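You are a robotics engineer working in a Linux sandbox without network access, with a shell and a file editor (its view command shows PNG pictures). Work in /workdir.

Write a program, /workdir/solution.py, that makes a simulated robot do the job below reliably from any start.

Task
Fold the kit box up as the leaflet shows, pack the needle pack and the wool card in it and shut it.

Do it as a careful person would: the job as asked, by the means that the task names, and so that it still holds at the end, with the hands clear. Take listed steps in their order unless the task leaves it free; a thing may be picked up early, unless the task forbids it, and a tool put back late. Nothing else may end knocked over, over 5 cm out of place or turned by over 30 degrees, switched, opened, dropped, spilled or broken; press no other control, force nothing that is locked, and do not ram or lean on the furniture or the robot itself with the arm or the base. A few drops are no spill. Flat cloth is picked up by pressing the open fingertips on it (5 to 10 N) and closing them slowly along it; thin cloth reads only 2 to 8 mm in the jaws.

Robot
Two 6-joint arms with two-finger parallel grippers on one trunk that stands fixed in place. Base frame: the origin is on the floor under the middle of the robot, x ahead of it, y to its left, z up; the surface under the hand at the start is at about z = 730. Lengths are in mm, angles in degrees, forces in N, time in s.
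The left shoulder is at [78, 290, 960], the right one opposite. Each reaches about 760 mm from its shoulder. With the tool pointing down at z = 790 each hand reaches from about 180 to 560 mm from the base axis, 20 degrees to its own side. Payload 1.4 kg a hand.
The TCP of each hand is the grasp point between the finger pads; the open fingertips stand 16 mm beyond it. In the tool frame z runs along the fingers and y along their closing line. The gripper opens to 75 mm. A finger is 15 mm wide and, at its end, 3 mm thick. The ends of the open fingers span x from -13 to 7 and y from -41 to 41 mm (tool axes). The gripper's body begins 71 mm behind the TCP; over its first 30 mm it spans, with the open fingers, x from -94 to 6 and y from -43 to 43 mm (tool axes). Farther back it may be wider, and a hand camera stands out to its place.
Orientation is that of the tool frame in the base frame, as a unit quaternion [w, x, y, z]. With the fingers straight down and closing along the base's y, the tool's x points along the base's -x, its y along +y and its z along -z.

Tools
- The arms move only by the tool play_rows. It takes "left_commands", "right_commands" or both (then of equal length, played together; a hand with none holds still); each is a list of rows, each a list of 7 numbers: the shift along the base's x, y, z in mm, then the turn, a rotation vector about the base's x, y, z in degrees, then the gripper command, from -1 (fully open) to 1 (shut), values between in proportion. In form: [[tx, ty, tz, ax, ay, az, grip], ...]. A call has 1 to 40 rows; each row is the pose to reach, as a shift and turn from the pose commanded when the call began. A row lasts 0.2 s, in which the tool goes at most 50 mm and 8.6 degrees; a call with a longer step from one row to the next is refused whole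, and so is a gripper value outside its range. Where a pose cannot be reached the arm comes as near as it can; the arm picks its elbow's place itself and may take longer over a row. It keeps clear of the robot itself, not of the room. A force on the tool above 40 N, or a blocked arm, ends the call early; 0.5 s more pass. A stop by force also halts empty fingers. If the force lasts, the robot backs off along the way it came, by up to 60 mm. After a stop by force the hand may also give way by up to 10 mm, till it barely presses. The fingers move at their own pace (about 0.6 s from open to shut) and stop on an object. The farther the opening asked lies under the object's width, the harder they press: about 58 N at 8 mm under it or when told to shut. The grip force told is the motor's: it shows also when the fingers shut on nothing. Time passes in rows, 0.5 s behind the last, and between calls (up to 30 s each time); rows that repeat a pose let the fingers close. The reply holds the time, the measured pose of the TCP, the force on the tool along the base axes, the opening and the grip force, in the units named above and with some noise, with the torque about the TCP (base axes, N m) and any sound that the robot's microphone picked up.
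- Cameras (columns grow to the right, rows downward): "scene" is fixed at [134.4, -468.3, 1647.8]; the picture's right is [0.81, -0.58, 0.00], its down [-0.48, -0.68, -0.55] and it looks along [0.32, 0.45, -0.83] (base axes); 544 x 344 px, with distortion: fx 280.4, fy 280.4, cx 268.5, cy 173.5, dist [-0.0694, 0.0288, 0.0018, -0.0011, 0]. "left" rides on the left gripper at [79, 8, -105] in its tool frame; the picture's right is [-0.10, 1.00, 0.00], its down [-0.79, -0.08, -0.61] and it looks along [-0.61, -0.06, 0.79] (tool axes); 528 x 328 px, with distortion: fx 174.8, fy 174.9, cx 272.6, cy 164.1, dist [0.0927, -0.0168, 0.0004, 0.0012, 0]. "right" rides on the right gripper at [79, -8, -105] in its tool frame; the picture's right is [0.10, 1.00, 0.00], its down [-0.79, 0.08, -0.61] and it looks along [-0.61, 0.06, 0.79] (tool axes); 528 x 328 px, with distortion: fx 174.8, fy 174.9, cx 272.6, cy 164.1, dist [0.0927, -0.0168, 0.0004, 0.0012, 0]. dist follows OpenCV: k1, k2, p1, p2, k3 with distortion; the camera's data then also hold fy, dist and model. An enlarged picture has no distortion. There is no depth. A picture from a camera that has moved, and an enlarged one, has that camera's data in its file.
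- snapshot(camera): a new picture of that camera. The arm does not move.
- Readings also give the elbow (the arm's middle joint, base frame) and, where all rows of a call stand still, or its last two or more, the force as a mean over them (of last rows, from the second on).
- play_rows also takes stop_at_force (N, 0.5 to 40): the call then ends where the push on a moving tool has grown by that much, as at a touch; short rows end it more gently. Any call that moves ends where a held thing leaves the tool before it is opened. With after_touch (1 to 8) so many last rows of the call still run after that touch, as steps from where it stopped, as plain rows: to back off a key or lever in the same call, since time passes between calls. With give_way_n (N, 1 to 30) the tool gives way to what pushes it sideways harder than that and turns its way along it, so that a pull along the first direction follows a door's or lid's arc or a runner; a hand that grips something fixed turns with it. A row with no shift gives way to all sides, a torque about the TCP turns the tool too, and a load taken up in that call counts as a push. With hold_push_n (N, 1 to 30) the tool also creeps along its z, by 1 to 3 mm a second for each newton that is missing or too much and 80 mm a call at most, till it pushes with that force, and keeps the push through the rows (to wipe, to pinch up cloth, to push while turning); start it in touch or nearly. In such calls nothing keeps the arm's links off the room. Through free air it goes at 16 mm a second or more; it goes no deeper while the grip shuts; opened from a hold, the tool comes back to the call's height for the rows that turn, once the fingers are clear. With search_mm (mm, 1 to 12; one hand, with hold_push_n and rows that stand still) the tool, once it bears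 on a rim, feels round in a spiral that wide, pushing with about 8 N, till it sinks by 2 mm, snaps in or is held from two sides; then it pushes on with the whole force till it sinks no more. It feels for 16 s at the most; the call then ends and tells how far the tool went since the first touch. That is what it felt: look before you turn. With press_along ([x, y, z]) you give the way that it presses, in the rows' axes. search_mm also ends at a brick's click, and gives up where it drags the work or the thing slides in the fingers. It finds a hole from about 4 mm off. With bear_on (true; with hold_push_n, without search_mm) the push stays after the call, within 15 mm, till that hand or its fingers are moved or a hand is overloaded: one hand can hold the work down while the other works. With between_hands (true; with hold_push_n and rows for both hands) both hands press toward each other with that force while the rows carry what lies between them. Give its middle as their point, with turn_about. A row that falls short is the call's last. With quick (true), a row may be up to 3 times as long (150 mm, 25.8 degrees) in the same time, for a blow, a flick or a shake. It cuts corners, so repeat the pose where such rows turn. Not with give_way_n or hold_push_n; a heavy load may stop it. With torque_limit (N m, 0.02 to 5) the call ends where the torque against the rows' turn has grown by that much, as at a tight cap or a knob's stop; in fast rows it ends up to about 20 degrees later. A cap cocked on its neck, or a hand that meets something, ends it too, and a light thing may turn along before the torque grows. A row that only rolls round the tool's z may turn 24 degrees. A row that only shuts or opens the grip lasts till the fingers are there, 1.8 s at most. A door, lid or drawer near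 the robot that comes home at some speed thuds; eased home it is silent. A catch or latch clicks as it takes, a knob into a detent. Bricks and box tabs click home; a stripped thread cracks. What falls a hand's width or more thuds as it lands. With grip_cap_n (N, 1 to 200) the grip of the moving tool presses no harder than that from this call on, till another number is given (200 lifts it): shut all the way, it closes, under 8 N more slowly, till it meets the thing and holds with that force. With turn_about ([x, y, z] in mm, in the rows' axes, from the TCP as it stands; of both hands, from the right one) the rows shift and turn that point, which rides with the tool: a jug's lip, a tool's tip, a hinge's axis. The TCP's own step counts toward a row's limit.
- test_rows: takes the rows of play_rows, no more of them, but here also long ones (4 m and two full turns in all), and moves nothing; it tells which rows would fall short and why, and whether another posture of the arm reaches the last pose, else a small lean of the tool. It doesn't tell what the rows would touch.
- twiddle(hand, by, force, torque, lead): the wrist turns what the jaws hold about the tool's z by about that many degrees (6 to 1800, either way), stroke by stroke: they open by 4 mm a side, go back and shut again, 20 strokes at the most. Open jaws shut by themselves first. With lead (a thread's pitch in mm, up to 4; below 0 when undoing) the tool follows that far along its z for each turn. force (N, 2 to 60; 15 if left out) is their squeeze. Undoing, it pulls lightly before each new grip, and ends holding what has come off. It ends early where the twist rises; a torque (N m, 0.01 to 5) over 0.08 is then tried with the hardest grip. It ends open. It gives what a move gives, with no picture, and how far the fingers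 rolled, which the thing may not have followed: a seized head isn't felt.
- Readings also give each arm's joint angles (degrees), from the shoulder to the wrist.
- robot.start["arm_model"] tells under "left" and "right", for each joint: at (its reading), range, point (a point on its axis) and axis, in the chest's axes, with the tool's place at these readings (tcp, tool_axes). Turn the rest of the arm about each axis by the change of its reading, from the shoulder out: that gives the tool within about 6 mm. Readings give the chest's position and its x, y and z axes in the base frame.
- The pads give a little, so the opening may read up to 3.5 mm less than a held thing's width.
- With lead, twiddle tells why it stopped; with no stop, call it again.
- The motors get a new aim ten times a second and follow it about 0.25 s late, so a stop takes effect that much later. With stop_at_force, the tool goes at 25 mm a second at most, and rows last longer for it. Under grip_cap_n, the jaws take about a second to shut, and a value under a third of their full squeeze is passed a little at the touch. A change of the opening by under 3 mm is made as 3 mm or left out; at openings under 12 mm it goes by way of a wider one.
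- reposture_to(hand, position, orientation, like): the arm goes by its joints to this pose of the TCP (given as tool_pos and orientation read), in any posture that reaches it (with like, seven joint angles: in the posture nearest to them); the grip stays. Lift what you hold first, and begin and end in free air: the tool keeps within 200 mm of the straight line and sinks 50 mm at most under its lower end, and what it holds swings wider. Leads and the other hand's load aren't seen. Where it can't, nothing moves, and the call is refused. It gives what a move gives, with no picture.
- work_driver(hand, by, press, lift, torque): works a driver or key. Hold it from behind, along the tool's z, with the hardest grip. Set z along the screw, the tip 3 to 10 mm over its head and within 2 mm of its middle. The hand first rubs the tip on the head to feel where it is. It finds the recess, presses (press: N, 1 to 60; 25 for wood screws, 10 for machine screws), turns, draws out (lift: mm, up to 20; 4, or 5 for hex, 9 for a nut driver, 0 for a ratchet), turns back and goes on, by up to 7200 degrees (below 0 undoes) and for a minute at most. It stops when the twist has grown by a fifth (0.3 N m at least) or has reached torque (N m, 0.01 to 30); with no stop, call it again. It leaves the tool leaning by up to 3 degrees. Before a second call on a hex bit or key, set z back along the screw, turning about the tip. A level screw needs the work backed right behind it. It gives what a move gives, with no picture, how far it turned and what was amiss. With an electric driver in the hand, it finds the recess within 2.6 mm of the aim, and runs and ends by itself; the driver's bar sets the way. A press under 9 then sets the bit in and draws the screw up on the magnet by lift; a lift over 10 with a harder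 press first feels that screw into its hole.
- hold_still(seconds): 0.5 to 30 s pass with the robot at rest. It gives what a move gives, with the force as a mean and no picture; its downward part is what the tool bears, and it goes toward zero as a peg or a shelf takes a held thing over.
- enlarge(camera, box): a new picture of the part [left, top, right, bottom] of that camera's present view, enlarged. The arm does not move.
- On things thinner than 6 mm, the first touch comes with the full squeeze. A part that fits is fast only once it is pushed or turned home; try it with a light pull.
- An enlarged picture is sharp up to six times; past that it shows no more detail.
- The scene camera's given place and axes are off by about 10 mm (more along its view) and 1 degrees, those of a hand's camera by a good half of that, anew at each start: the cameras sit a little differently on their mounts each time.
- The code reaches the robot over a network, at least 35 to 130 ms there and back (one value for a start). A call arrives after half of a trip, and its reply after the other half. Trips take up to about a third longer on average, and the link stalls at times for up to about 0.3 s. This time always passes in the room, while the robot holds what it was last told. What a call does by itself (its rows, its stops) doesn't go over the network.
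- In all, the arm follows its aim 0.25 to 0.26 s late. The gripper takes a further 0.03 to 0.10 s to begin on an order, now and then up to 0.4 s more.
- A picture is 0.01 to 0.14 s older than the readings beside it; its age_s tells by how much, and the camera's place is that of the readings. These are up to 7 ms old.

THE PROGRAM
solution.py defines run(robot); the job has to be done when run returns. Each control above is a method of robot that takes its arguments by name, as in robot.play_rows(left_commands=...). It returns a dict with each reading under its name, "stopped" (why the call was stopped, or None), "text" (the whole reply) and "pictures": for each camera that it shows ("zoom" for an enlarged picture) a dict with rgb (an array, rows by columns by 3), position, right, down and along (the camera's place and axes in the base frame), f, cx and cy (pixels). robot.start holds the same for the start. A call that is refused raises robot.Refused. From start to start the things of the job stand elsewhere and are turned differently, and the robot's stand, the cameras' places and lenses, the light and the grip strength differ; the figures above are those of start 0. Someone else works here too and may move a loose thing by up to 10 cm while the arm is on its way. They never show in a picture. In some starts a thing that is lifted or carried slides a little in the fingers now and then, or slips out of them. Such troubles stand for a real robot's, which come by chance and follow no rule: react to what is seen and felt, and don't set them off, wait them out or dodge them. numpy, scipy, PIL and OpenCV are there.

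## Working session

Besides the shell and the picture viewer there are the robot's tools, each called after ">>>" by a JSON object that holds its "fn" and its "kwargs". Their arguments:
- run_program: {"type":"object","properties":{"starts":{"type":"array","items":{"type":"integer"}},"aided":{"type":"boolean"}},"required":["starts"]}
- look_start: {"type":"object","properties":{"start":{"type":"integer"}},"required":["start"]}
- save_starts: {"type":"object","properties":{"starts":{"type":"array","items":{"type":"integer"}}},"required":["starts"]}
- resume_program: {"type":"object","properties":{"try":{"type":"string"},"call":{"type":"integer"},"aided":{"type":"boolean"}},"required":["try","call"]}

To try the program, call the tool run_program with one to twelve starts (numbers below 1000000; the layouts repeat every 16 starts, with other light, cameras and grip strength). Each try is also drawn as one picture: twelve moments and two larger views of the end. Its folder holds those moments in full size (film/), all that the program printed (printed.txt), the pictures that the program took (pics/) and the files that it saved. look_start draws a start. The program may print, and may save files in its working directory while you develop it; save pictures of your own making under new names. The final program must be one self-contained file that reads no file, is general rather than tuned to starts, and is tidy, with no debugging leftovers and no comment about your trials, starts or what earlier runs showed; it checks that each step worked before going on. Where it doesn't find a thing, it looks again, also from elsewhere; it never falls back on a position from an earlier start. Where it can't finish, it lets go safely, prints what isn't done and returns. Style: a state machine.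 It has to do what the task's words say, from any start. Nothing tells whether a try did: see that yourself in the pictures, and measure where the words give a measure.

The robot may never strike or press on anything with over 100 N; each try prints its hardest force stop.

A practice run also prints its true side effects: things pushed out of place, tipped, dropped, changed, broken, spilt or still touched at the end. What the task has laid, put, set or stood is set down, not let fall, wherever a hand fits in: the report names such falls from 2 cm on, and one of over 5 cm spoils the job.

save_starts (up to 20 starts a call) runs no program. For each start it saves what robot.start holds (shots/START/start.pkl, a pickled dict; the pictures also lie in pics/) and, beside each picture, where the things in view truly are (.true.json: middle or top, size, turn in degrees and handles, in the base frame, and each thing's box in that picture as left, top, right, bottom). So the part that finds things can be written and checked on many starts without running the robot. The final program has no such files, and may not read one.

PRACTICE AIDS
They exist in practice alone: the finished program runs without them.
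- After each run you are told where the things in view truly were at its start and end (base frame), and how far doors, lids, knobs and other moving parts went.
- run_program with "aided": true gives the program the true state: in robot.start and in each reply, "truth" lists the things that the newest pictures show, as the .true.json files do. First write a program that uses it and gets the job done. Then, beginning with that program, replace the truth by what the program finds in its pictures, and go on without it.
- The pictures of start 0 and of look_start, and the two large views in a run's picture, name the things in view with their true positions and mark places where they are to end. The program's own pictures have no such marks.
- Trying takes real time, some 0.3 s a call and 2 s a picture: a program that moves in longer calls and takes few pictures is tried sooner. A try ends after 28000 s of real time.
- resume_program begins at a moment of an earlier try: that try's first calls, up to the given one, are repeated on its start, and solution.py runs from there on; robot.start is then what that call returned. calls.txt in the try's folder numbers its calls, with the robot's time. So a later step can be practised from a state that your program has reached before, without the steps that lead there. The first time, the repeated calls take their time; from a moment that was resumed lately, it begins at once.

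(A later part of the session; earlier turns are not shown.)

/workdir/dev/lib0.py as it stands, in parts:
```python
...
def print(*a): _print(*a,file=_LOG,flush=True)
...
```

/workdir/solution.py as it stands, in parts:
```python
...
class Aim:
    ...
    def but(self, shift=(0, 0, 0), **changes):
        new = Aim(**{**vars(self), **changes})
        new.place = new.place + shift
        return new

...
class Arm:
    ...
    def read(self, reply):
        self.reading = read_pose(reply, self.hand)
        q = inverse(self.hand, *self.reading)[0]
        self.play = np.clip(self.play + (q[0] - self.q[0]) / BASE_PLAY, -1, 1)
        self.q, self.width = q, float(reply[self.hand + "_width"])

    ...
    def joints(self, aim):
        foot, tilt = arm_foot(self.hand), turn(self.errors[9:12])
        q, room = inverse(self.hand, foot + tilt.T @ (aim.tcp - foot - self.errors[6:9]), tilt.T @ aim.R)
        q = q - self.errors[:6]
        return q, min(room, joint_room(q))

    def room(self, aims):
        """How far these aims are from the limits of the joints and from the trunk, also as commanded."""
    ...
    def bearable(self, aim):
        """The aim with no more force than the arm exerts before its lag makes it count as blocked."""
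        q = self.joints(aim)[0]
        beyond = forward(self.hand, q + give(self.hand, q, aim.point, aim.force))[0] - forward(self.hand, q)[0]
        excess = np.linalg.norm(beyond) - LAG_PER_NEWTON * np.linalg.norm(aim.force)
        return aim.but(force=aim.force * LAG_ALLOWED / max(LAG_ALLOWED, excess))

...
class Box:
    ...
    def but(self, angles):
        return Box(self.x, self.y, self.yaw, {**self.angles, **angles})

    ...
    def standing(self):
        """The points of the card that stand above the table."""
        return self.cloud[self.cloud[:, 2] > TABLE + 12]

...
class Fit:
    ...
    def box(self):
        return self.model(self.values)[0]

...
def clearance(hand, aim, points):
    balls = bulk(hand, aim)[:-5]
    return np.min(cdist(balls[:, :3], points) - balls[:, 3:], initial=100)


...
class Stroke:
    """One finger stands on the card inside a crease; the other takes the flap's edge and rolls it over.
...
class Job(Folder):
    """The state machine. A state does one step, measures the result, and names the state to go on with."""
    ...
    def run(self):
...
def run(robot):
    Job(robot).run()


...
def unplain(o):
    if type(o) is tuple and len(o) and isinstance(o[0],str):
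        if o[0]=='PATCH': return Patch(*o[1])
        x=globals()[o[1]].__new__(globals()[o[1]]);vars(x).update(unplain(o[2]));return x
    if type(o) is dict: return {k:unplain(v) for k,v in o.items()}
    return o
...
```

```bash
cd /workdir && grep -l "left the tool" runs/*/calls_log.txt runs/*/log.txt runs/*/printed.txt 2>/dev/null | head -20; grep -h -B1 -A3 "left the tool" runs/07[0-4]*/calls_log.txt | cut -c1-190 | head -40; grep -h "NOTE" runs/0[4-7]*/log.txt | sed 's/.*row [0-9]* //' | cut -c1-70 | sort | uniq -c | sort -rn | head -20
```

```text
runs/070_start15/calls_log.txt
runs/074_start15/calls_log.txt
runs/042_start15/log.txt
runs/045_start15/log.txt
runs/048_start15/log.txt
runs/052_start15/log.txt
runs/055_start15/log.txt
runs/061_start15/log.txt
runs/062_start15/log.txt
runs/063_start15/log.txt
   #370 sides/stroke:1264 l[-84.9  29.9  -4.6] m[14.  -4.9  8.9] w45.9 | [381, 64] -3.0 t0 ls=61 rbe=-10 rfe=-10 rs=84
  NOTE sides/stroke:1264 row 2 (left hand): the held thing left the tool; the comman
   #371 sides/stroke:1264 l[-92.6  30.2   3.2] m[21.7 -5.2  1.7] w41.2 | [381, 66] -2.0 t0 ls=36 rbe=-10 rfe=-10 rs=84
  NOTE sides/stroke:1264 row 1 (left hand): the held thing left the tool; the comman
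   #372 sides/stroke:1264 l[-89.9  29.1   1.2] m[19.  -4.1  3.6] w41.2 | [381, 66] -2.0 t0 ls=36 rbe=-10 rfe=-10 rs=84
   #373 sides/stroke:1264 l[-85.2  30.8  -5.2] m[14.2 -5.8 10.1] w39.9 | [381, 66] -2.0 t0 ls=36 rbe=-10 rfe=-10 rs=84
   #374 sides/stroke:1264 l[-85.8  31.1  -6.1] m[14.9 -6.1 11.2] w39.6 | [381, 66] -2.0 t0 ls=36 rbe=-10 rfe=-10 rs=84
--
   #721 inner_wall/lock_front:1437 l[-0.7 48.8 19.1] m[ 1.  4. -1.] w0.0 r[-19.2 -57.6  13.9] m[ -0.8 -20.4  -1.9] w29.0 | [395, 145] 4.0 t1 fw=47 iw=18 lbe=87 lfe=80 ls=82 rbe=90 rfe=90 rs=
  NOTE inner_wall/lock_front:1438 row 1 (right hand): the held thing left the tool; the comma
   #722 inner_wall/lock_front:1438 l[-0.6 48.7 19.4] m[ 0.8  4.1 -1.3] w0.0 r[-18.9 -53.5  19.5] m[ -1.1 -24.5  -8.5] w20.1 | [396, 140] 4.0 t0 fw=58 iw=15 lbe=87 lfe=80 ls=77 rbe=90 rfe=90 
   #723 inner_wall/lock_front:1438 l[-0.  48.1 19.9] m[ 0.3  4.7 -1.8] w0.0 r[-16.8 -58.9  20. ] m[ -3.2 -19.1  -9. ] w19.8 | [397, 135] 5.0 t0 fw=59 iw=15 lbe=87 lfe=80 ls=77 rbe=90 rfe=90 
   #724 inner_wall/lock_front:1439 l[ 0.  48.8 19.8] m[ 0.2  4.  -1.7] w0.0 r[-14.8 -52.   26.6] m[ -5.2 -26.  -15.6] w5.9 | [401, 133] 4.0 t0 fw=73 iw=7 lbe=87 lfe=84 ls=73 rbe=90 rfe=90 rs
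--
   #822 inner_wall/lock_front:1437 l[ 5.5 49.  -2. ] m[9.5 1.  5. ] w0.0 r[-21.2 -76.9  20.2] m[ 1.2 -1.1  3.8] w43.2 | [398, 135] 4.0 t0 fw=85 iw=103 lbe=87 lfe=89 ls=89 rbe=90 rfe=89 rs=88
  NOTE inner_wall/lock_front:1437 row 1 (right hand): the held thing left the tool; the comma
   #823 inner_wall/lock_front:1437 l[13.7 48.1  3.3] m[ 1.3  1.9 -0.3] w0.0 r[-21.4 -78.9  14.2] m[1.4 0.9 2.8] w37.3 | [398, 134] 4.0 t0 fw=87 iw=106 lbe=87 lfe=89 ls=88 rbe=90 rfe=89 rs=88
   #824 inner_wall/lock_front:1437 l[ 3.9 49.6 -3.6] m[11.1  0.4  6.6] w0.0 r[-21.3 -76.4   5.6] m[ 1.3 -1.6 11.4] w37.3 | [398, 135] 4.0 t0 fw=88 iw=103 lbe=87 lfe=90 ls=88 rbe=90 rfe=89 rs
   #825 inner_wall/lock_front:1437 l[ 2.9 49.4 -3.8] m[12.1  0.6  6.8] w0.0 r[-21.4 -76.5   2.1] m[ 1.4 -1.5  9.9] w28.4 | [397, 135] 4.0 t0 fw=89 iw=116 lbe=87 lfe=90 ls=88 rbe=90 rfe=90 rs
  NOTE inner_wall/lock_front:1438 row 1 (right hand): the held thing left the tool; the comma
   #826 inner_wall/lock_front:1438 l[12.2 47.7  2.8] m[2.8 2.3 0.2] w0.0 r[-21.8 -77.    2.1] m[ 1.8 -1.   8.9] w18.8 | [398, 135] 4.0 t0 fw=90 iw=123 lbe=87 lfe=90 ls=88 rbe=90 rfe=90 rs=88
   #827 inner_wall/lock_front:1438 l[ 2.9 49.7 -3.7] m[12.1  0.3  6.7] w0.0 r[-21.3 -76.4   2.4] m[ 1.3 -1.6  8.6] w19.1 | [397, 135] 4.0 t0 fw=90 iw=122 lbe=87 lfe=90 ls=88 rbe=90 rfe=90 rs
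   #828 inner_wall/lock_front:1439 l[ 2.7 49.4 -4. ] m[12.3  0.6  7. ] w0.0 r[-19.9 -77.    2.7] m[-0.1 -1.   8.3] w8.2 | [397, 135] 4.0 t0 fw=91 iw=123 lbe=87 lfe=90 ls=88 rbe=90 rfe=90 rs=
--
   #868 inner_wall/lock_front:1437 l[10.3 49.2 -2. ] m[4.7 0.8 5. ] w0.0 r[-21.9 -79.7  19.5] m[ 1.9  1.7 12.5] w49.2 | [394, 135] 3.0 t0 fw=71 iw=94 lbe=87 lfe=89 ls=88 rbe=90 rfe=88 rs=88 
  NOTE inner_wall/lock_front:1437 row 3 (right hand): the held thing left the tool; the comma
   #869 inner_wall/lock_front:1437 l[19.2 47.3  4. ] m[-4.2  2.7 -1. ] w0.0 r[-22.4 -79.5  19.4] m[ 2.4  1.5 10.6] w46.5 | [394, 135] 3.0 t0 fw=76 iw=96 lbe=87 lfe=89 ls=89 rbe=90 rfe=89 rs=
   #870 inner_wall/lock_front:1437 l[ 9.  48.8 -1.7] m[6.  1.2 4.7] w0.0 r[-24.7 -75.8  20.8] m[ 4.7 -2.2  9.2] w46.9 | [392, 137] 3.0 t0 fw=77 iw=95 lbe=87 lfe=89 ls=89 rbe=90 rfe=89 rs=89 
   #871 inner_wall/lock_front:1437 l[ 7.5 49.2 -2.9] m[7.5 0.8 5.9] w0.0 r[-25.6 -74.5  20. ] m[ 5.6 -3.5  4. ] w43.6 | [392, 137] 3.0 t0 fw=83 iw=106 lbe=87 lfe=89 ls=89 rbe=90 rfe=89 rs=88
  NOTE inner_wall/lock_front:1437 row 1 (right hand): the held thing left the tool; the comma
   #872 inner_wall/lock_front:1437 l[17.4 48.5  3.3] m[-2.4  1.5 -0.3] w0.0 r[-26.1 -76.7  18.3] m[ 6.1 -1.3 -1.3] w37.0 | [391, 135] 3.0 t0 fw=88 iw=111 lbe=87 lfe=89 ls=88 rbe=90 rfe=89 rs
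   #873 inner_wall/lock_front:1437 l[ 7.8 50.6 -3.6] m[ 7.2 -0.6  6.6] w0.0 r[-25.9 -74.4  17.1] m[ 5.9 -3.6 -0.1] w37.0 | [391, 136] 3.0 t0 fw=88 iw=110 lbe=87 lfe=90 ls=88 rbe=90 rfe=89 rs
   #874 inner_wall/lock_front:1437 l[ 8.  50.9 -3.9] m[ 7.  -0.9  6.9] w0.0 r[-23.4 -72.9   9.7] m[ 3.4 -5.1  2.3] w29.7 | [391, 136] 3.0 t0 fw=90 iw=110 lbe=87 lfe=90 ls=88 rbe=90 rfe=90 rs
  NOTE inner_wall/lock_front:1438 row 1 (right hand): the held thing left the tool; the comma
   #875 inner_wall/lock_front:1438 l[17.  47.8  3. ] m[-2.   2.2  0. ] w0.0 r[-24.  -74.5   9.3] m[ 4.  -3.5  1.7] w19.1 | [391, 135] 3.0 t0 fw=90 iw=121 lbe=87 lfe=90 ls=88 rbe=90 rfe=90 rs
   #876 inner_wall/lock_front:1438 l[10.2 49.9 -2.6] m[4.8 0.1 5.6] w0.0 r[-23.3 -73.    9.7] m[ 3.3 -5.   1.3] w19.1 | [391, 136] 3.0 t0 fw=90 iw=121 lbe=87 lfe=90 ls=88 rbe=90 rfe=90 rs=87
   #877 inner_wall/lock_front:1439 l[ 7.7 50.4 -3.7] m[ 7.3 -0.4  6.7] w0.0 r[-22.4 -74.4   9.3] m[ 2.4 -3.6  1.7] w8.2 | [391, 136] 3.0 t0 fw=91 iw=122 lbe=87 lfe=90 ls=88 rbe=90 rfe=90 rs=
--
   #959 inner_wall/lock_front:1437 l[ 5.6 48.9 -1.9] m[9.4 1.1 4.9] w0.0 r[-19.5 -79.9  22.5] m[-0.5  1.9  9.5] w50.2 | [388, 137] 2.0 t1 fw=74 iw=87 lbe=87 lfe=89 ls=88 rbe=90 rfe=92 rs=89 
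  NOTE inner_wall/lock_front:1437 row 3 (right hand): the held thing left the tool; the comma
     14 (left hand): the arm was blocked (hand on something outside); the comm
     10 (right hand): the held thing left the tool; the commanded pose is now 
     10 (left hand): the arm was blocked (hand on something o
      3 NOTE None ['heard: click, click']
      3 (right hand): the force on the tool passed its limit 
      2 (right hand): the arm was blocked; the commanded pose is now the measu
      2 (left hand): the force on the tool passed its limit at 40 N (the readi
      2 (left hand): the force on the tool passed its limit a
      2 (left hand): the arm was blocked; the commanded pose is now the measur
      1 (row 7: the arm would meet the robot's body; short by 5.0 mm and 1.0 d
      1 (row 6: the arm would meet the other arm; shor
      1 (row 3: the arm would meet the robot's body; s
      1 (row 2: the arm would meet the robot's body; short by 18.0 mm and 3.0 
      1 (row 2: the arm would meet the other arm; short by 5.0 mm and 1.0 degr
      1 (row 2: the arm would meet the other arm; shor
      1 (row 1: the arm would meet the robot's body; s
      1 (row 1: the arm would meet the other arm; short by 9.0 mm and 4.0 degr
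      1 (row 1: the arm would meet the other arm; short by 13.0 mm and 0.0 deg
      1 (row 15: the arm would meet the other arm; short by 5.0 mm and 1.0 deg
      1 (row 11: the arm would meet the robot's body;
```

```bash
cd /workdir && grep -n -A14 "NOTE park/travel" runs/074_start15/calls_log.txt | cut -c1-200 | head -30;  grep -n -B3 -A8 "NOTE inner_wall/lock_front" runs/074_start15/calls_log.txt | cut -c1-170; grep -n "blocked\|passed its limit" runs/074_start15/calls.txt | head; sed -n 605,606p runs/074_start15/calls.txt
```

```text
201:  NOTE park/travel:1018 row 4 (left hand): the arm was blocked (arm near the other 
202-   #684 park/travel:1018 l[ 91.  -11.4 119.5] m[-163.9  507.2   95.5] w74.9 r[-23.2 -84.9  78.9] m[ 3.2  6.9 -2.9] w30.0 | [392, 90] 4.0 t0 fw=35 iw=16 lbe=87 lfe=91 ls=88 rbe=90 rfe=90 rs=87 wt=3
203-  TROUBLE Trouble('the left hand was stopped on its way') ['inner_wall:1826', 'w:1971', 'look:1076', 'park:1025', 'travel:1019']
204-   #685 travel/lift:1034 l[ 77.7  -0.1 146.5] m[ 2.7 -2.1 10.7] w74.9 r[-23.  -84.9  78.9] m[ 3.   6.9 -2.9] w30.0 | [392, 90] 4.0 t0 fw=35 iw=16 lbe=87 lfe=91 ls=88 rbe=90 rfe=90 rs=87 wt=34
205-   #686 park/travel:1018 r[-21.6 -84.5  78.5] m[ 1.6  6.5 -2.5] w30.0 | [392, 90] 4.0 t0 fw=35 iw=16 lbe=87 lfe=91 ls=88 rbe=90 rfe=90 rs=87 wt=34
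206-   #687 park/travel:1018 r[-21.6 -84.5  78.5] m[ 1.6  6.5 -2.5] w30.0 | [392, 90] 4.0 t0 fw=35 iw=16 lbe=87 lfe=91 ls=88 rbe=90 rfe=90 rs=87 wt=34
207-   #688 park/travel:1018 | [392, 90] 4.0 t0 fw=35 iw=16 lbe=87 lfe=91 ls=88 rbe=90 rfe=90 rs=87 wt=34
208-   #689 look/travel:1018 r[-48.6 -54.6 109.2] m[7.8 6.2 9.1] w74.9 | [392, 90] 4.0 t0 fw=35 iw=16 lbe=87 lfe=91 ls=88 rbe=90 rfe=90 rs=87 wt=34
209-   #691 look/travel:1018 r[ -0.9   9.7 113.8] m[ 8.2  7.2 11.9] w74.9 | [392, 90] 4.0 t0 fw=35 iw=16 lbe=87 lfe=91 ls=88 rbe=90 rfe=90 rs=87 wt=34
210-   #693 look/travel:1018 r[  2.2   4.7 114.6] m[10.1  8.8 11.9] w74.9 | [392, 90] 4.0 t0 fw=35 iw=16 lbe=87 lfe=91 ls=88 rbe=90 rfe=90 rs=87 wt=34
211-   #695 look/travel:1018 r[-61.3  20.   94.2] m[ 7.4  8.4 12.7] w74.9 | [392, 90] 4.0 t0 fw=35 iw=16 lbe=87 lfe=91 ls=88 rbe=90 rfe=90 rs=87 wt=34
212-   #696 look/travel:1018 r[-61.3  20.   94.2] m[ 7.4  8.4 12.7] w74.9 | [392, 90] 4.0 t0 fw=35 iw=16 lbe=87 lfe=91 ls=88 rbe=90 rfe=90 rs=87 wt=34
213-   #698 look/travel:1018 r[ -3.1   3.4 117.8] m[7.2 7.6 8.7] w74.9 | [392, 90] 4.0 t0 fw=35 iw=16 lbe=87 lfe=91 ls=88 rbe=90 rfe=90 rs=87 wt=34
214-  see r (388,93,5) err[-4.1  3.4  0.9] fw=32/35 iw=147/16 q0.92/325/2
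215-STATE inner_wall 699 1329.8
230-   #714 inner_wall/lock_front:1435 l[-3.9 49.4 -1.5] m[3.9 0.6 4.5] w0.0 r[-37.  -95.7  31.9] m[17.  -4.  17.1] w45.9 | [390, 86] 4.0 t0 fw=28 iw=13 lbe=87 lfe=91 ls=
231-   #715 inner_wall/lock_front:1435 l[-4.1 49.4 -1.6] m[4.1 0.6 4.6] w0.0 r[-37.6 -95.4  29.1] m[17.6 -2.2 14.6] w45.5 | [390, 86] 4.0 t0 fw=28 iw=13 lbe=87 lfe=91 ls=
232-   #716 inner_wall/lock_front:1435 l[-4.1 50.8 -1.8] m[ 4.1 -0.8  4.8] w0.0 r[-32.6 -90.3  23.5] m[12.6 38.2  8.5] w45.5 | [390, 86] 4.0 t0 fw=28 iw=13 lbe=87 lfe=91 
233:  NOTE inner_wall/lock_front:1437 row 4 (right hand): the force on the tool passed its limit 
234-   #717 inner_wall/lock_front:1437 l[ 0.2 46.5  2.2] m[-0.2  3.5  0.8] w0.0 r[ -33.3 -121.     0.2] m[13.3 43.  31.8] w49.5 | [390, 86] 4.0 t0 fw=26 iw=21 lbe=87 lfe=
235-   #718 inner_wall/lock_front:1437 l[ 0.5 48.8 19.6] m[-0.2  4.  -1.5] w0.0 r[-25.  -65.4  28.5] m[  5.  -12.6   1.5] w46.9 | [393, 113] 4.0 t2 fw=66 iw=19 lbe=87 lfe
236-   #719 inner_wall/lock_front:1437 l[ 1.2 48.2 19.8] m[-0.9  4.6 -1.7] w0.0 r[-22.3 -60.6  22. ] m[  2.3 -17.4   2. ] w42.9 | [394, 130] 4.0 t2 fw=56 iw=18 lbe=87 lfe
237-   #720 inner_wall/lock_front:1437 l[ 1.  48.5 19.6] m[-0.7  4.3 -1.5] w0.0 r[-19.9 -61.   14.2] m[ -0.1 -17.    2.8] w36.0 | [395, 146] 4.0 t0 fw=41 iw=18 lbe=87 lfe
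238-   #721 inner_wall/lock_front:1437 l[-0.7 48.8 19.1] m[ 1.  4. -1.] w0.0 r[-19.2 -57.6  13.9] m[ -0.8 -20.4  -1.9] w29.0 | [395, 145] 4.0 t1 fw=47 iw=18 lbe=87 lfe=80
239:  NOTE inner_wall/lock_front:1438 row 1 (right hand): the held thing left the tool; the comma
240-   #722 inner_wall/lock_front:1438 l[-0.6 48.7 19.4] m[ 0.8  4.1 -1.3] w0.0 r[-18.9 -53.5  19.5] m[ -1.1 -24.5  -8.5] w20.1 | [396, 140] 4.0 t0 fw=58 iw=15 lbe=87 lfe
241-   #723 inner_wall/lock_front:1438 l[-0.  48.1 19.9] m[ 0.3  4.7 -1.8] w0.0 r[-16.8 -58.9  20. ] m[ -3.2 -19.1  -9. ] w19.8 | [397, 135] 5.0 t0 fw=59 iw=15 lbe=87 lfe
242-   #724 inner_wall/lock_front:1439 l[ 0.  48.8 19.8] m[ 0.2  4.  -1.7] w0.0 r[-14.8 -52.   26.6] m[ -5.2 -26.  -15.6] w5.9 | [401, 133] 4.0 t0 fw=73 iw=7 lbe=87 lfe=8
243-   #725 inner_wall/lock_front:1440 l[ 0.  48.8 19.8] m[ 0.2  4.  -1.7] w0.0 r[-14.9 -53.6  27.4] m[ -5.1 -24.4 -18.4] w4.0 | [402, 127] 4.0 t0 fw=79 iw=8 lbe=87 lfe=8
244-   #726 inner_wall/lock_front:1441 l[ 0.1 48.9 19.8] m[ 0.2  3.9 -1.7] w0.0 r[-14.9 -54.8  27.1] m[ -5.1 -23.2 -18.1] w4.3 | [402, 127] 4.0 t0 fw=78 iw=8 lbe=87 lfe=8
245-   #727 inner_wall/lock_front:1442 l[ 0.7 50.2 19.7] m[-0.5  2.6 -1.5] w0.0 r[-14.9 -75.8  22.6] m[ -5.1  -2.2 -11.6] w30.4 | [402, 135] 4.0 t0 fw=43 iw=15 lbe=87 lfe
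246-   #728 lock_front/let_go:1039 l[ 0.7 50.3 19.6] m[-0.5  2.5 -1.4] w0.0 r[-14.9 -75.8  22.5] m[ -5.1  -2.2 -11.5] w30.4 | [402, 135] 4.0 t0 fw=43 iw=15 lbe=87 lfe=87 
247-   #729 lock_front/let_go:1040 l[ 0.7 50.3 19.6] m[-0.4  2.5 -1.4] w0.0 r[-20.4 -81.4  72.9] m[0.4 3.4 3.1] w30.4 | [401, 133] 4.0 t0 fw=42 iw=16 lbe=87 lfe=87 ls=73 
--
333-   #820 inner_wall/lock_front:1437 l[ 5.8 49.  -1.9] m[9.2 1.  4.9] w0.0 r[-19.3 -79.7  20.5] m[-0.7  1.7 11.5] w50.8 | [398, 135] 4.0 t0 fw=74 iw=93 lbe=87 lfe=89 ls
334-   #821 inner_wall/lock_front:1437 l[ 5.7 49.  -1.9] m[9.3 1.  4.9] w0.0 r[-20.3 -77.6  20.5] m[ 0.3 -0.4  9.5] w47.5 | [398, 135] 4.0 t0 fw=81 iw=96 lbe=87 lfe=89 ls
335-   #822 inner_wall/lock_front:1437 l[ 5.5 49.  -2. ] m[9.5 1.  5. ] w0.0 r[-21.2 -76.9  20.2] m[ 1.2 -1.1  3.8] w43.2 | [398, 135] 4.0 t0 fw=85 iw=103 lbe=87 lfe=89 l
336:  NOTE inner_wall/lock_front:1437 row 1 (right hand): the held thing left the tool; the comma
337-   #823 inner_wall/lock_front:1437 l[13.7 48.1  3.3] m[ 1.3  1.9 -0.3] w0.0 r[-21.4 -78.9  14.2] m[1.4 0.9 2.8] w37.3 | [398, 134] 4.0 t0 fw=87 iw=106 lbe=87 lfe=89 l
338-   #824 inner_wall/lock_front:1437 l[ 3.9 49.6 -3.6] m[11.1  0.4  6.6] w0.0 r[-21.3 -76.4   5.6] m[ 1.3 -1.6 11.4] w37.3 | [398, 135] 4.0 t0 fw=88 iw=103 lbe=87 lfe=9
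339-   #825 inner_wall/lock_front:1437 l[ 2.9 49.4 -3.8] m[12.1  0.6  6.8] w0.0 r[-21.4 -76.5   2.1] m[ 1.4 -1.5  9.9] w28.4 | [397, 135] 4.0 t0 fw=89 iw=116 lbe=87 lfe=9
340:  NOTE inner_wall/lock_front:1438 row 1 (right hand): the held thing left the tool; the comma
341-   #826 inner_wall/lock_front:1438 l[12.2 47.7  2.8] m[2.8 2.3 0.2] w0.0 r[-21.8 -77.    2.1] m[ 1.8 -1.   8.9] w18.8 | [398, 135] 4.0 t0 fw=90 iw=123 lbe=87 lfe=90 l
342-   #827 inner_wall/lock_front:1438 l[ 2.9 49.7 -3.7] m[12.1  0.3  6.7] w0.0 r[-21.3 -76.4   2.4] m[ 1.3 -1.6  8.6] w19.1 | [397, 135] 4.0 t0 fw=90 iw=122 lbe=87 lfe=9
343-   #828 inner_wall/lock_front:1439 l[ 2.7 49.4 -4. ] m[12.3  0.6  7. ] w0.0 r[-19.9 -77.    2.7] m[-0.1 -1.   8.3] w8.2 | [397, 135] 4.0 t0 fw=91 iw=123 lbe=87 lfe=90
344-   #829 inner_wall/lock_front:1440 l[ 2.6 49.5 -4. ] m[12.4  0.5  7. ] w0.0 r[-20.3 -77.3   1.3] m[ 0.3 -0.7  7.7] w9.2 | [397, 135] 4.0 t0 fw=90 iw=120 lbe=87 lfe=90
345-   #830 inner_wall/lock_front:1441 l[ 2.6 49.5 -4. ] m[12.4  0.5  7. ] w0.0 r[-20.3 -77.3   1.3] m[ 0.3 -0.7  7.7] w9.2 | [397, 135] 4.0 t0 fw=90 iw=120 lbe=87 lfe=90
346-   #831 inner_wall/lock_front:1442 l[ 2.5 49.6 -4.1] m[12.5  0.4  7.1] w0.0 r[-19.9 -76.4   2.6] m[-0.1 -1.6  8.4] w30.4 | [397, 135] 4.0 t0 fw=89 iw=114 lbe=87 lfe=9
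347-   #832 lock_front/let_go:1039 l[ 2.5 49.6 -4.1] m[12.5  0.4  7.1] w0.0 r[-19.8 -76.1   2.5] m[-0.2 -1.9  8.5] w30.4 | [397, 135] 4.0 t0 fw=89 iw=114 lbe=87 lfe=90 ls
348-   #833 lock_front/let_go:1040 l[ 2.1 49.8 -4.1] m[12.9  0.2  7.1] w0.0 r[-17.6 -80.2  66.4] m[-2.4  2.2  9.6] w30.4 | [397, 135] 4.0 t0 fw=60 iw=76 lbe=87 lfe=90 ls=
--
380-   #866 inner_wall/lock_front:1435 l[ 9.2 51.6 -3.8] m[ 5.8 -1.6  6.8] w0.0 r[-17.7 -50.1  44.6] m[ -2.3  -6.  -14.4] w46.5 | [395, 135] 4.0 t0 fw=75 iw=87 lbe=87 lfe
381-   #867 inner_wall/lock_front:1435 l[ 9.2 51.7 -3.9] m[ 5.8 -1.7  6.9] w0.0 r[-17.1 -50.2  44.5] m[ -2.9  -1.9 -12.5] w46.5 | [395, 135] 4.0 t0 fw=75 iw=87 lbe=87 lfe
382-   #868 inner_wall/lock_front:1437 l[10.3 49.2 -2. ] m[4.7 0.8 5. ] w0.0 r[-21.9 -79.7  19.5] m[ 1.9  1.7 12.5] w49.2 | [394, 135] 3.0 t0 fw=71 iw=94 lbe=87 lfe=89 ls
383:  NOTE inner_wall/lock_front:1437 row 3 (right hand): the held thing left the tool; the comma
384-   #869 inner_wall/lock_front:1437 l[19.2 47.3  4. ] m[-4.2  2.7 -1. ] w0.0 r[-22.4 -79.5  19.4] m[ 2.4  1.5 10.6] w46.5 | [394, 135] 3.0 t0 fw=76 iw=96 lbe=87 lfe=89
385-   #870 inner_wall/lock_front:1437 l[ 9.  48.8 -1.7] m[6.  1.2 4.7] w0.0 r[-24.7 -75.8  20.8] m[ 4.7 -2.2  9.2] w46.9 | [392, 137] 3.0 t0 fw=77 iw=95 lbe=87 lfe=89 ls
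386-   #871 inner_wall/lock_front:1437 l[ 7.5 49.2 -2.9] m[7.5 0.8 5.9] w0.0 r[-25.6 -74.5  20. ] m[ 5.6 -3.5  4. ] w43.6 | [392, 137] 3.0 t0 fw=83 iw=106 lbe=87 lfe=89 l
387:  NOTE inner_wall/lock_front:1437 row 1 (right hand): the held thing left the tool; the comma
388-   #872 inner_wall/lock_front:1437 l[17.4 48.5  3.3] m[-2.4  1.5 -0.3] w0.0 r[-26.1 -76.7  18.3] m[ 6.1 -1.3 -1.3] w37.0 | [391, 135] 3.0 t0 fw=88 iw=111 lbe=87 lfe=8
389-   #873 inner_wall/lock_front:1437 l[ 7.8 50.6 -3.6] m[ 7.2 -0.6  6.6] w0.0 r[-25.9 -74.4  17.1] m[ 5.9 -3.6 -0.1] w37.0 | [391, 136] 3.0 t0 fw=88 iw=110 lbe=87 lfe=9
390-   #874 inner_wall/lock_front:1437 l[ 8.  50.9 -3.9] m[ 7.  -0.9  6.9] w0.0 r[-23.4 -72.9   9.7] m[ 3.4 -5.1  2.3] w29.7 | [391, 136] 3.0 t0 fw=90 iw=110 lbe=87 lfe=9
391:  NOTE inner_wall/lock_front:1438 row 1 (right hand): the held thing left the tool; the comma
392-   #875 inner_wall/lock_front:1438 l[17.  47.8  3. ] m[-2.   2.2  0. ] w0.0 r[-24.  -74.5   9.3] m[ 4.  -3.5  1.7] w19.1 | [391, 135] 3.0 t0 fw=90 iw=121 lbe=87 lfe=9
393-   #876 inner_wall/lock_front:1438 l[10.2 49.9 -2.6] m[4.8 0.1 5.6] w0.0 r[-23.3 -73.    9.7] m[ 3.3 -5.   1.3] w19.1 | [391, 136] 3.0 t0 fw=90 iw=121 lbe=87 lfe=90 l
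394-   #877 inner_wall/lock_front:1439 l[ 7.7 50.4 -3.7] m[ 7.3 -0.4  6.7] w0.0 r[-22.4 -74.4   9.3] m[ 2.4 -3.6  1.7] w8.2 | [391, 136] 3.0 t0 fw=91 iw=122 lbe=87 lfe=90
395-   #878 inner_wall/lock_front:1440 l[ 7.6 50.4 -3.7] m[ 7.4 -0.4  6.7] w0.0 r[-22.4 -74.6   8.4] m[ 2.4 -3.4  0.6] w8.2 | [391, 136] 3.0 t0 fw=90 iw=121 lbe=87 lfe=90
396-   #879 inner_wall/lock_front:1441 l[ 7.6 50.4 -3.7] m[ 7.4 -0.4  6.7] w0.0 r[-22.3 -74.5   8.5] m[ 2.3 -3.5  0.5] w8.2 | [391, 136] 3.0 t0 fw=90 iw=121 lbe=87 lfe=90
397-   #880 inner_wall/lock_front:1442 l[ 7.8 50.7 -4.1] m[ 7.2 -0.7  7.1] w0.0 r[-18.1 -70.4   8.8] m[-1.9 -7.6  2.2] w30.4 | [391, 136] 3.0 t0 fw=89 iw=111 lbe=87 lfe=9
398-   #881 lock_front/let_go:1039 l[ 7.8 50.7 -4.1] m[ 7.2 -0.7  7.1] w0.0 r[-17.9 -70.2   8.8] m[-2.1 -7.8  2.2] w30.4 | [391, 136] 3.0 t0 fw=89 iw=111 lbe=87 lfe=90 ls
399-   #882 lock_front/let_go:1040 l[ 7.3 50.8 -4.1] m[ 7.7 -0.8  7.1] w0.0 r[-17.7 -74.5  73.6] m[-2.3 -3.5  2.4] w30.4 | [391, 136] 3.0 t0 fw=52 iw=72 lbe=87 lfe=90 ls=
--
472-   #957 inner_wall/lock_front:1435 l[ 5.  51.6 -4. ] m[10.  -1.6  7. ] w0.0 r[-15.6 -50.4  44.8] m[ -4.4  -5.7 -14.7] w46.2 | [389, 136] 3.0 t0 fw=74 iw=86 lbe=87 lfe
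473-   #958 inner_wall/lock_front:1435 l[ 5.  51.6 -4. ] m[10.  -1.6  7. ] w0.0 r[-15.3 -50.2  44.5] m[ -4.7  -2.  -12.5] w46.2 | [389, 136] 3.0 t0 fw=74 iw=86 lbe=87 lfe
474-   #959 inner_wall/lock_front:1437 l[ 5.6 48.9 -1.9] m[9.4 1.1 4.9] w0.0 r[-19.5 -79.9  22.5] m[-0.5  1.9  9.5] w50.2 | [388, 137] 2.0 t1 fw=74 iw=87 lbe=87 lfe=89 ls
475:  NOTE inner_wall/lock_front:1437 row 3 (right hand): the held thing left the tool; the comma
476-   #960 inner_wall/lock_front:1437 l[15.1 48.1  3.9] m[-0.1  1.9 -0.9] w0.0 r[-21.2 -80.   20.8] m[1.2 2.  9.2] w46.9 | [388, 137] 2.0 t0 fw=78 iw=94 lbe=87 lfe=89 ls
477-   #961 inner_wall/lock_front:1437 l[ 3.4 48.7 -3.1] m[11.6  1.3  6.1] w0.0 r[-22.1 -77.7  21.1] m[ 2.1 -0.3  8.9] w46.9 | [387, 137] 2.0 t0 fw=78 iw=94 lbe=87 lfe=89
478-   #962 inner_wall/lock_front:1437 l[ 3.2 48.7 -3.2] m[11.8  1.3  6.2] w0.0 r[-22.6 -75.8  20.4] m[ 2.6 -2.2  3.6] w43.6 | [387, 137] 2.0 t0 fw=85 iw=102 lbe=87 lfe=8
479:  NOTE inner_wall/lock_front:1437 row 1 (right hand): the held thing left the tool; the comma
480-   #963 inner_wall/lock_front:1437 l[13.8 47.8  3.2] m[ 1.2  2.2 -0.2] w0.0 r[-22.4 -78.   13.7] m[2.4 0.  3.3] w36.6 | [387, 137] 2.0 t0 fw=87 iw=106 lbe=87 lfe=90 l
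481-   #964 inner_wall/lock_front:1437 l[ 3.5 48.9 -3. ] m[11.5  1.1  6. ] w0.0 r[-22.7 -74.9  11.1] m[ 2.7 -3.1  5.9] w37.0 | [386, 137] 2.0 t0 fw=90 iw=105 lbe=87 lfe=9
482-   #965 inner_wall/lock_front:1437 l[ 3.3 49.3 -3.5] m[11.7  0.7  6.5] w0.0 r[-22.2 -75.5   1.9] m[ 2.2 -2.5 10.1] w27.7 | [386, 137] 2.0 t0 fw=89 iw=113 lbe=87 lfe=9
483-   #966 inner_wall/lock_front:1438 l[ 2.9 48.8 -3.4] m[12.1  1.2  6.4] w0.0 r[-22.3 -74.9   2.4] m[ 2.3 -3.1  8.6] w18.5 | [386, 137] 2.0 t0 fw=90 iw=121 lbe=87 lfe=9
484-   #967 inner_wall/lock_front:1439 l[ 3.  49.8 -4.1] m[12.   0.2  7.1] w0.0 r[-20.9 -75.9   1.9] m[ 0.9 -2.1  9.1] w8.6 | [386, 137] 2.0 t0 fw=90 iw=122 lbe=87 lfe=90
485-   #968 inner_wall/lock_front:1440 l[ 3.  49.7 -4.1] m[12.   0.3  7.1] w0.0 r[-21.3 -76.2   0.9] m[ 1.3 -1.8  8.1] w8.6 | [386, 137] 2.0 t0 fw=90 iw=121 lbe=87 lfe=90
486-   #969 inner_wall/lock_front:1441 l[ 3.  49.7 -4.1] m[12.   0.3  7.1] w0.0 r[-21.3 -76.3   1. ] m[ 1.3 -1.7  8. ] w8.6 | [386, 137] 2.0 t0 fw=90 iw=121 lbe=87 lfe=90
487-   #970 inner_wall/lock_front:1442 l[ 2.9 50.2 -3.8] m[12.1 -0.2  6.8] w0.0 r[-20.1 -74.7   3.7] m[ 0.1 -3.3  7.3] w30.7 | [386, 137] 2.0 t0 fw=89 iw=114 lbe=87 lfe=9
--
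521-   #1005 inner_wall/lock_front:1435 l[ 5.4 50.4 -3.4] m[ 9.6 -0.4  6.4] w0.0 r[-18.2 -51.8  44.5] m[ -1.8  -4.2 -14.3] w46.5 | [385, 138] 2.0 t0 fw=75 iw=86 lbe=87 lf
522-   #1006 inner_wall/lock_front:1435 l[ 5.4 50.4 -3.4] m[ 9.6 -0.4  6.4] w0.0 r[-17.7 -51.9  44.4] m[ -2.3  -0.3 -12.4] w46.5 | [385, 138] 2.0 t0 fw=75 iw=86 lbe=87 lf
523-   #1007 inner_wall/lock_front:1437 l[ 6.1 47.4 -1.6] m[8.9 2.6 4.6] w0.0 r[-22.5 -80.2  20.5] m[ 2.5  2.2 11.5] w50.8 | [384, 138] 2.0 t0 fw=73 iw=92 lbe=87 lfe=89 l
524:  NOTE inner_wall/lock_front:1437 row 3 (right hand): the held thing left the tool; the comma
525-   #1008 inner_wall/lock_front:1437 l[12.6 47.2  3.6] m[ 2.4  2.8 -0.6] w0.0 r[-26.  -81.6  20.3] m[6.  3.6 9.7] w47.9 | [381, 138] 1.0 t0 fw=75 iw=95 lbe=87 lfe=89 l
526:  NOTE inner_wall/lock_front:1437 row 2 (right hand): the held thing left the tool; the comma
527-   #1009 inner_wall/lock_front:1437 l[10.5 47.3  2.8] m[4.5 2.7 0.2] w0.0 r[-26.7 -83.2  20.2] m[6.7 5.2 9.8] w44.2 | [379, 138] 2.0 t0 fw=77 iw=120 lbe=87 lfe=89 ls=
528-   #1010 inner_wall/lock_front:1437 l[ 2.9 45.  -1.9] m[12.1  5.   4.9] w0.0 r[-27.4 -80.8  20.4] m[7.4 2.8 9.6] w47.9 | [378, 137] 2.0 t0 fw=76 iw=117 lbe=87 lfe=89 
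529-   #1011 inner_wall/lock_front:1437 l[ 2.9 44.9 -2. ] m[12.1  5.1  5. ] w0.0 r[-28.4 -77.2  21.4] m[ 8.4 -0.8  2.6] w47.9 | [378, 137] 2.0 t0 fw=83 iw=98 lbe=87 lfe=8
530-   #1012 inner_wall/lock_front:1437 l[ 2.5 45.5 -2.3] m[12.5  4.5  5.3] w0.0 r[-28.4 -75.   21. ] m[ 8.4 -3.  -4. ] w47.5 | [378, 137] 2.0 t0 fw=84 iw=99 lbe=87 lfe=8
531-   #1013 inner_wall/lock_front:1437 l[ 1.7 45.7 -2.8] m[13.3  4.3  5.8] w0.0 r[-28.1 -77.4  19.9] m[ 8.1 -0.6 -7.9] w47.5 | [378, 137] 2.0 t0 fw=78 iw=101 lbe=87 lfe=
532-   #1014 inner_wall/lock_front:1438 l[ 1.8 45.6 -2.7] m[13.2  4.4  5.7] w0.0 r[-27.9 -78.5  18.7] m[ 7.9  0.5 -7.7] w47.2 | [378, 137] 2.0 t0 fw=71 iw=102 lbe=87 lfe=
533-   #1015 inner_wall/lock_front:1439 l[ 2.8 45.5 -2.4] m[12.2  4.5  5.4] w0.0 r[-27.3 -75.7  18.3] m[ 7.3 -2.3 -7.3] w46.9 | [378, 137] 2.0 t0 fw=70 iw=104 lbe=87 lfe=
534-   #1016 inner_wall/lock_front:1440 l[ 2.8 45.5 -2.4] m[12.2  4.5  5.4] w0.0 r[-27.4 -75.8  14.7] m[ 7.4 -2.2 -5.7] w47.5 | [378, 137] 2.0 t0 fw=70 iw=101 lbe=87 lfe=
605 1157.9 s play_rows
606 1158.9 s play_rows
```

```bash
cd /workdir && cat > t26.py <<'E'
import os,sys
os.chdir('/tmp');exec(open('/workdir/solution.py').read().split('def run(robot):\n    global JOB')[0])
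def load(f):
    d,T=pickle.load(open(f,'rb'));j=Job.__new__(Job);vars(j).update(unplain(d));return j
if __name__=='__main__':
    j=load('/workdir/runs/072_start15/st_1006.0.pkl');box=j.box;hand='right';arm=j.arms[hand]
    flap=box.flap('inner wall',-20*box.away);along=np.cross(Z,flap.out)
    others=box.standing[np.linalg.norm(np.cross(box.standing-flap.point,along),axis=1)>58]
    for facing,tilt,roll in product((1,-1),(0,15,28),(38,33,28)):
        s=Stroke(flap,facing*along,tilt,roll,160,8)
        loaded=[s.opened,s.way[len(s.way)//2],s.way[-1],s.released];free=[s.opened.but(55*Z,force=(0,0,0)),s.clear]
        if min(arm.joints(a)[1] for a in loaded+free)>0:
            loaded=[arm.bearable(a) for a in loaded]
            print(facing,tilt,roll,round(arm.room(loaded+free)),[round(-a.force[2]) for a in loaded],[round(clearance(hand,a,others)) for a in(s.opened,s.released)])
E
python3 t26.py
```

```text
-1 0 38 19 [23, 23, 23, 23] [29, -15]
-1 0 33 25 [23, 23, 23, 23] [29, -10]
-1 0 28 25 [23, 23, 23, 23] [29, -4]
-1 15 38 40 [23, 23, 23, 23] [33, -7]
-1 15 33 44 [23, 23, 23, 23] [33, -3]
-1 15 28 44 [23, 23, 23, 23] [33, 1]
-1 28 38 0 [23, 23, 23, 23] [29, -15]
-1 28 33 0 [23, 23, 23, 23] [29, -10]
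-1 28 28 0 [23, 23, 23, 23] [29, -4]
```

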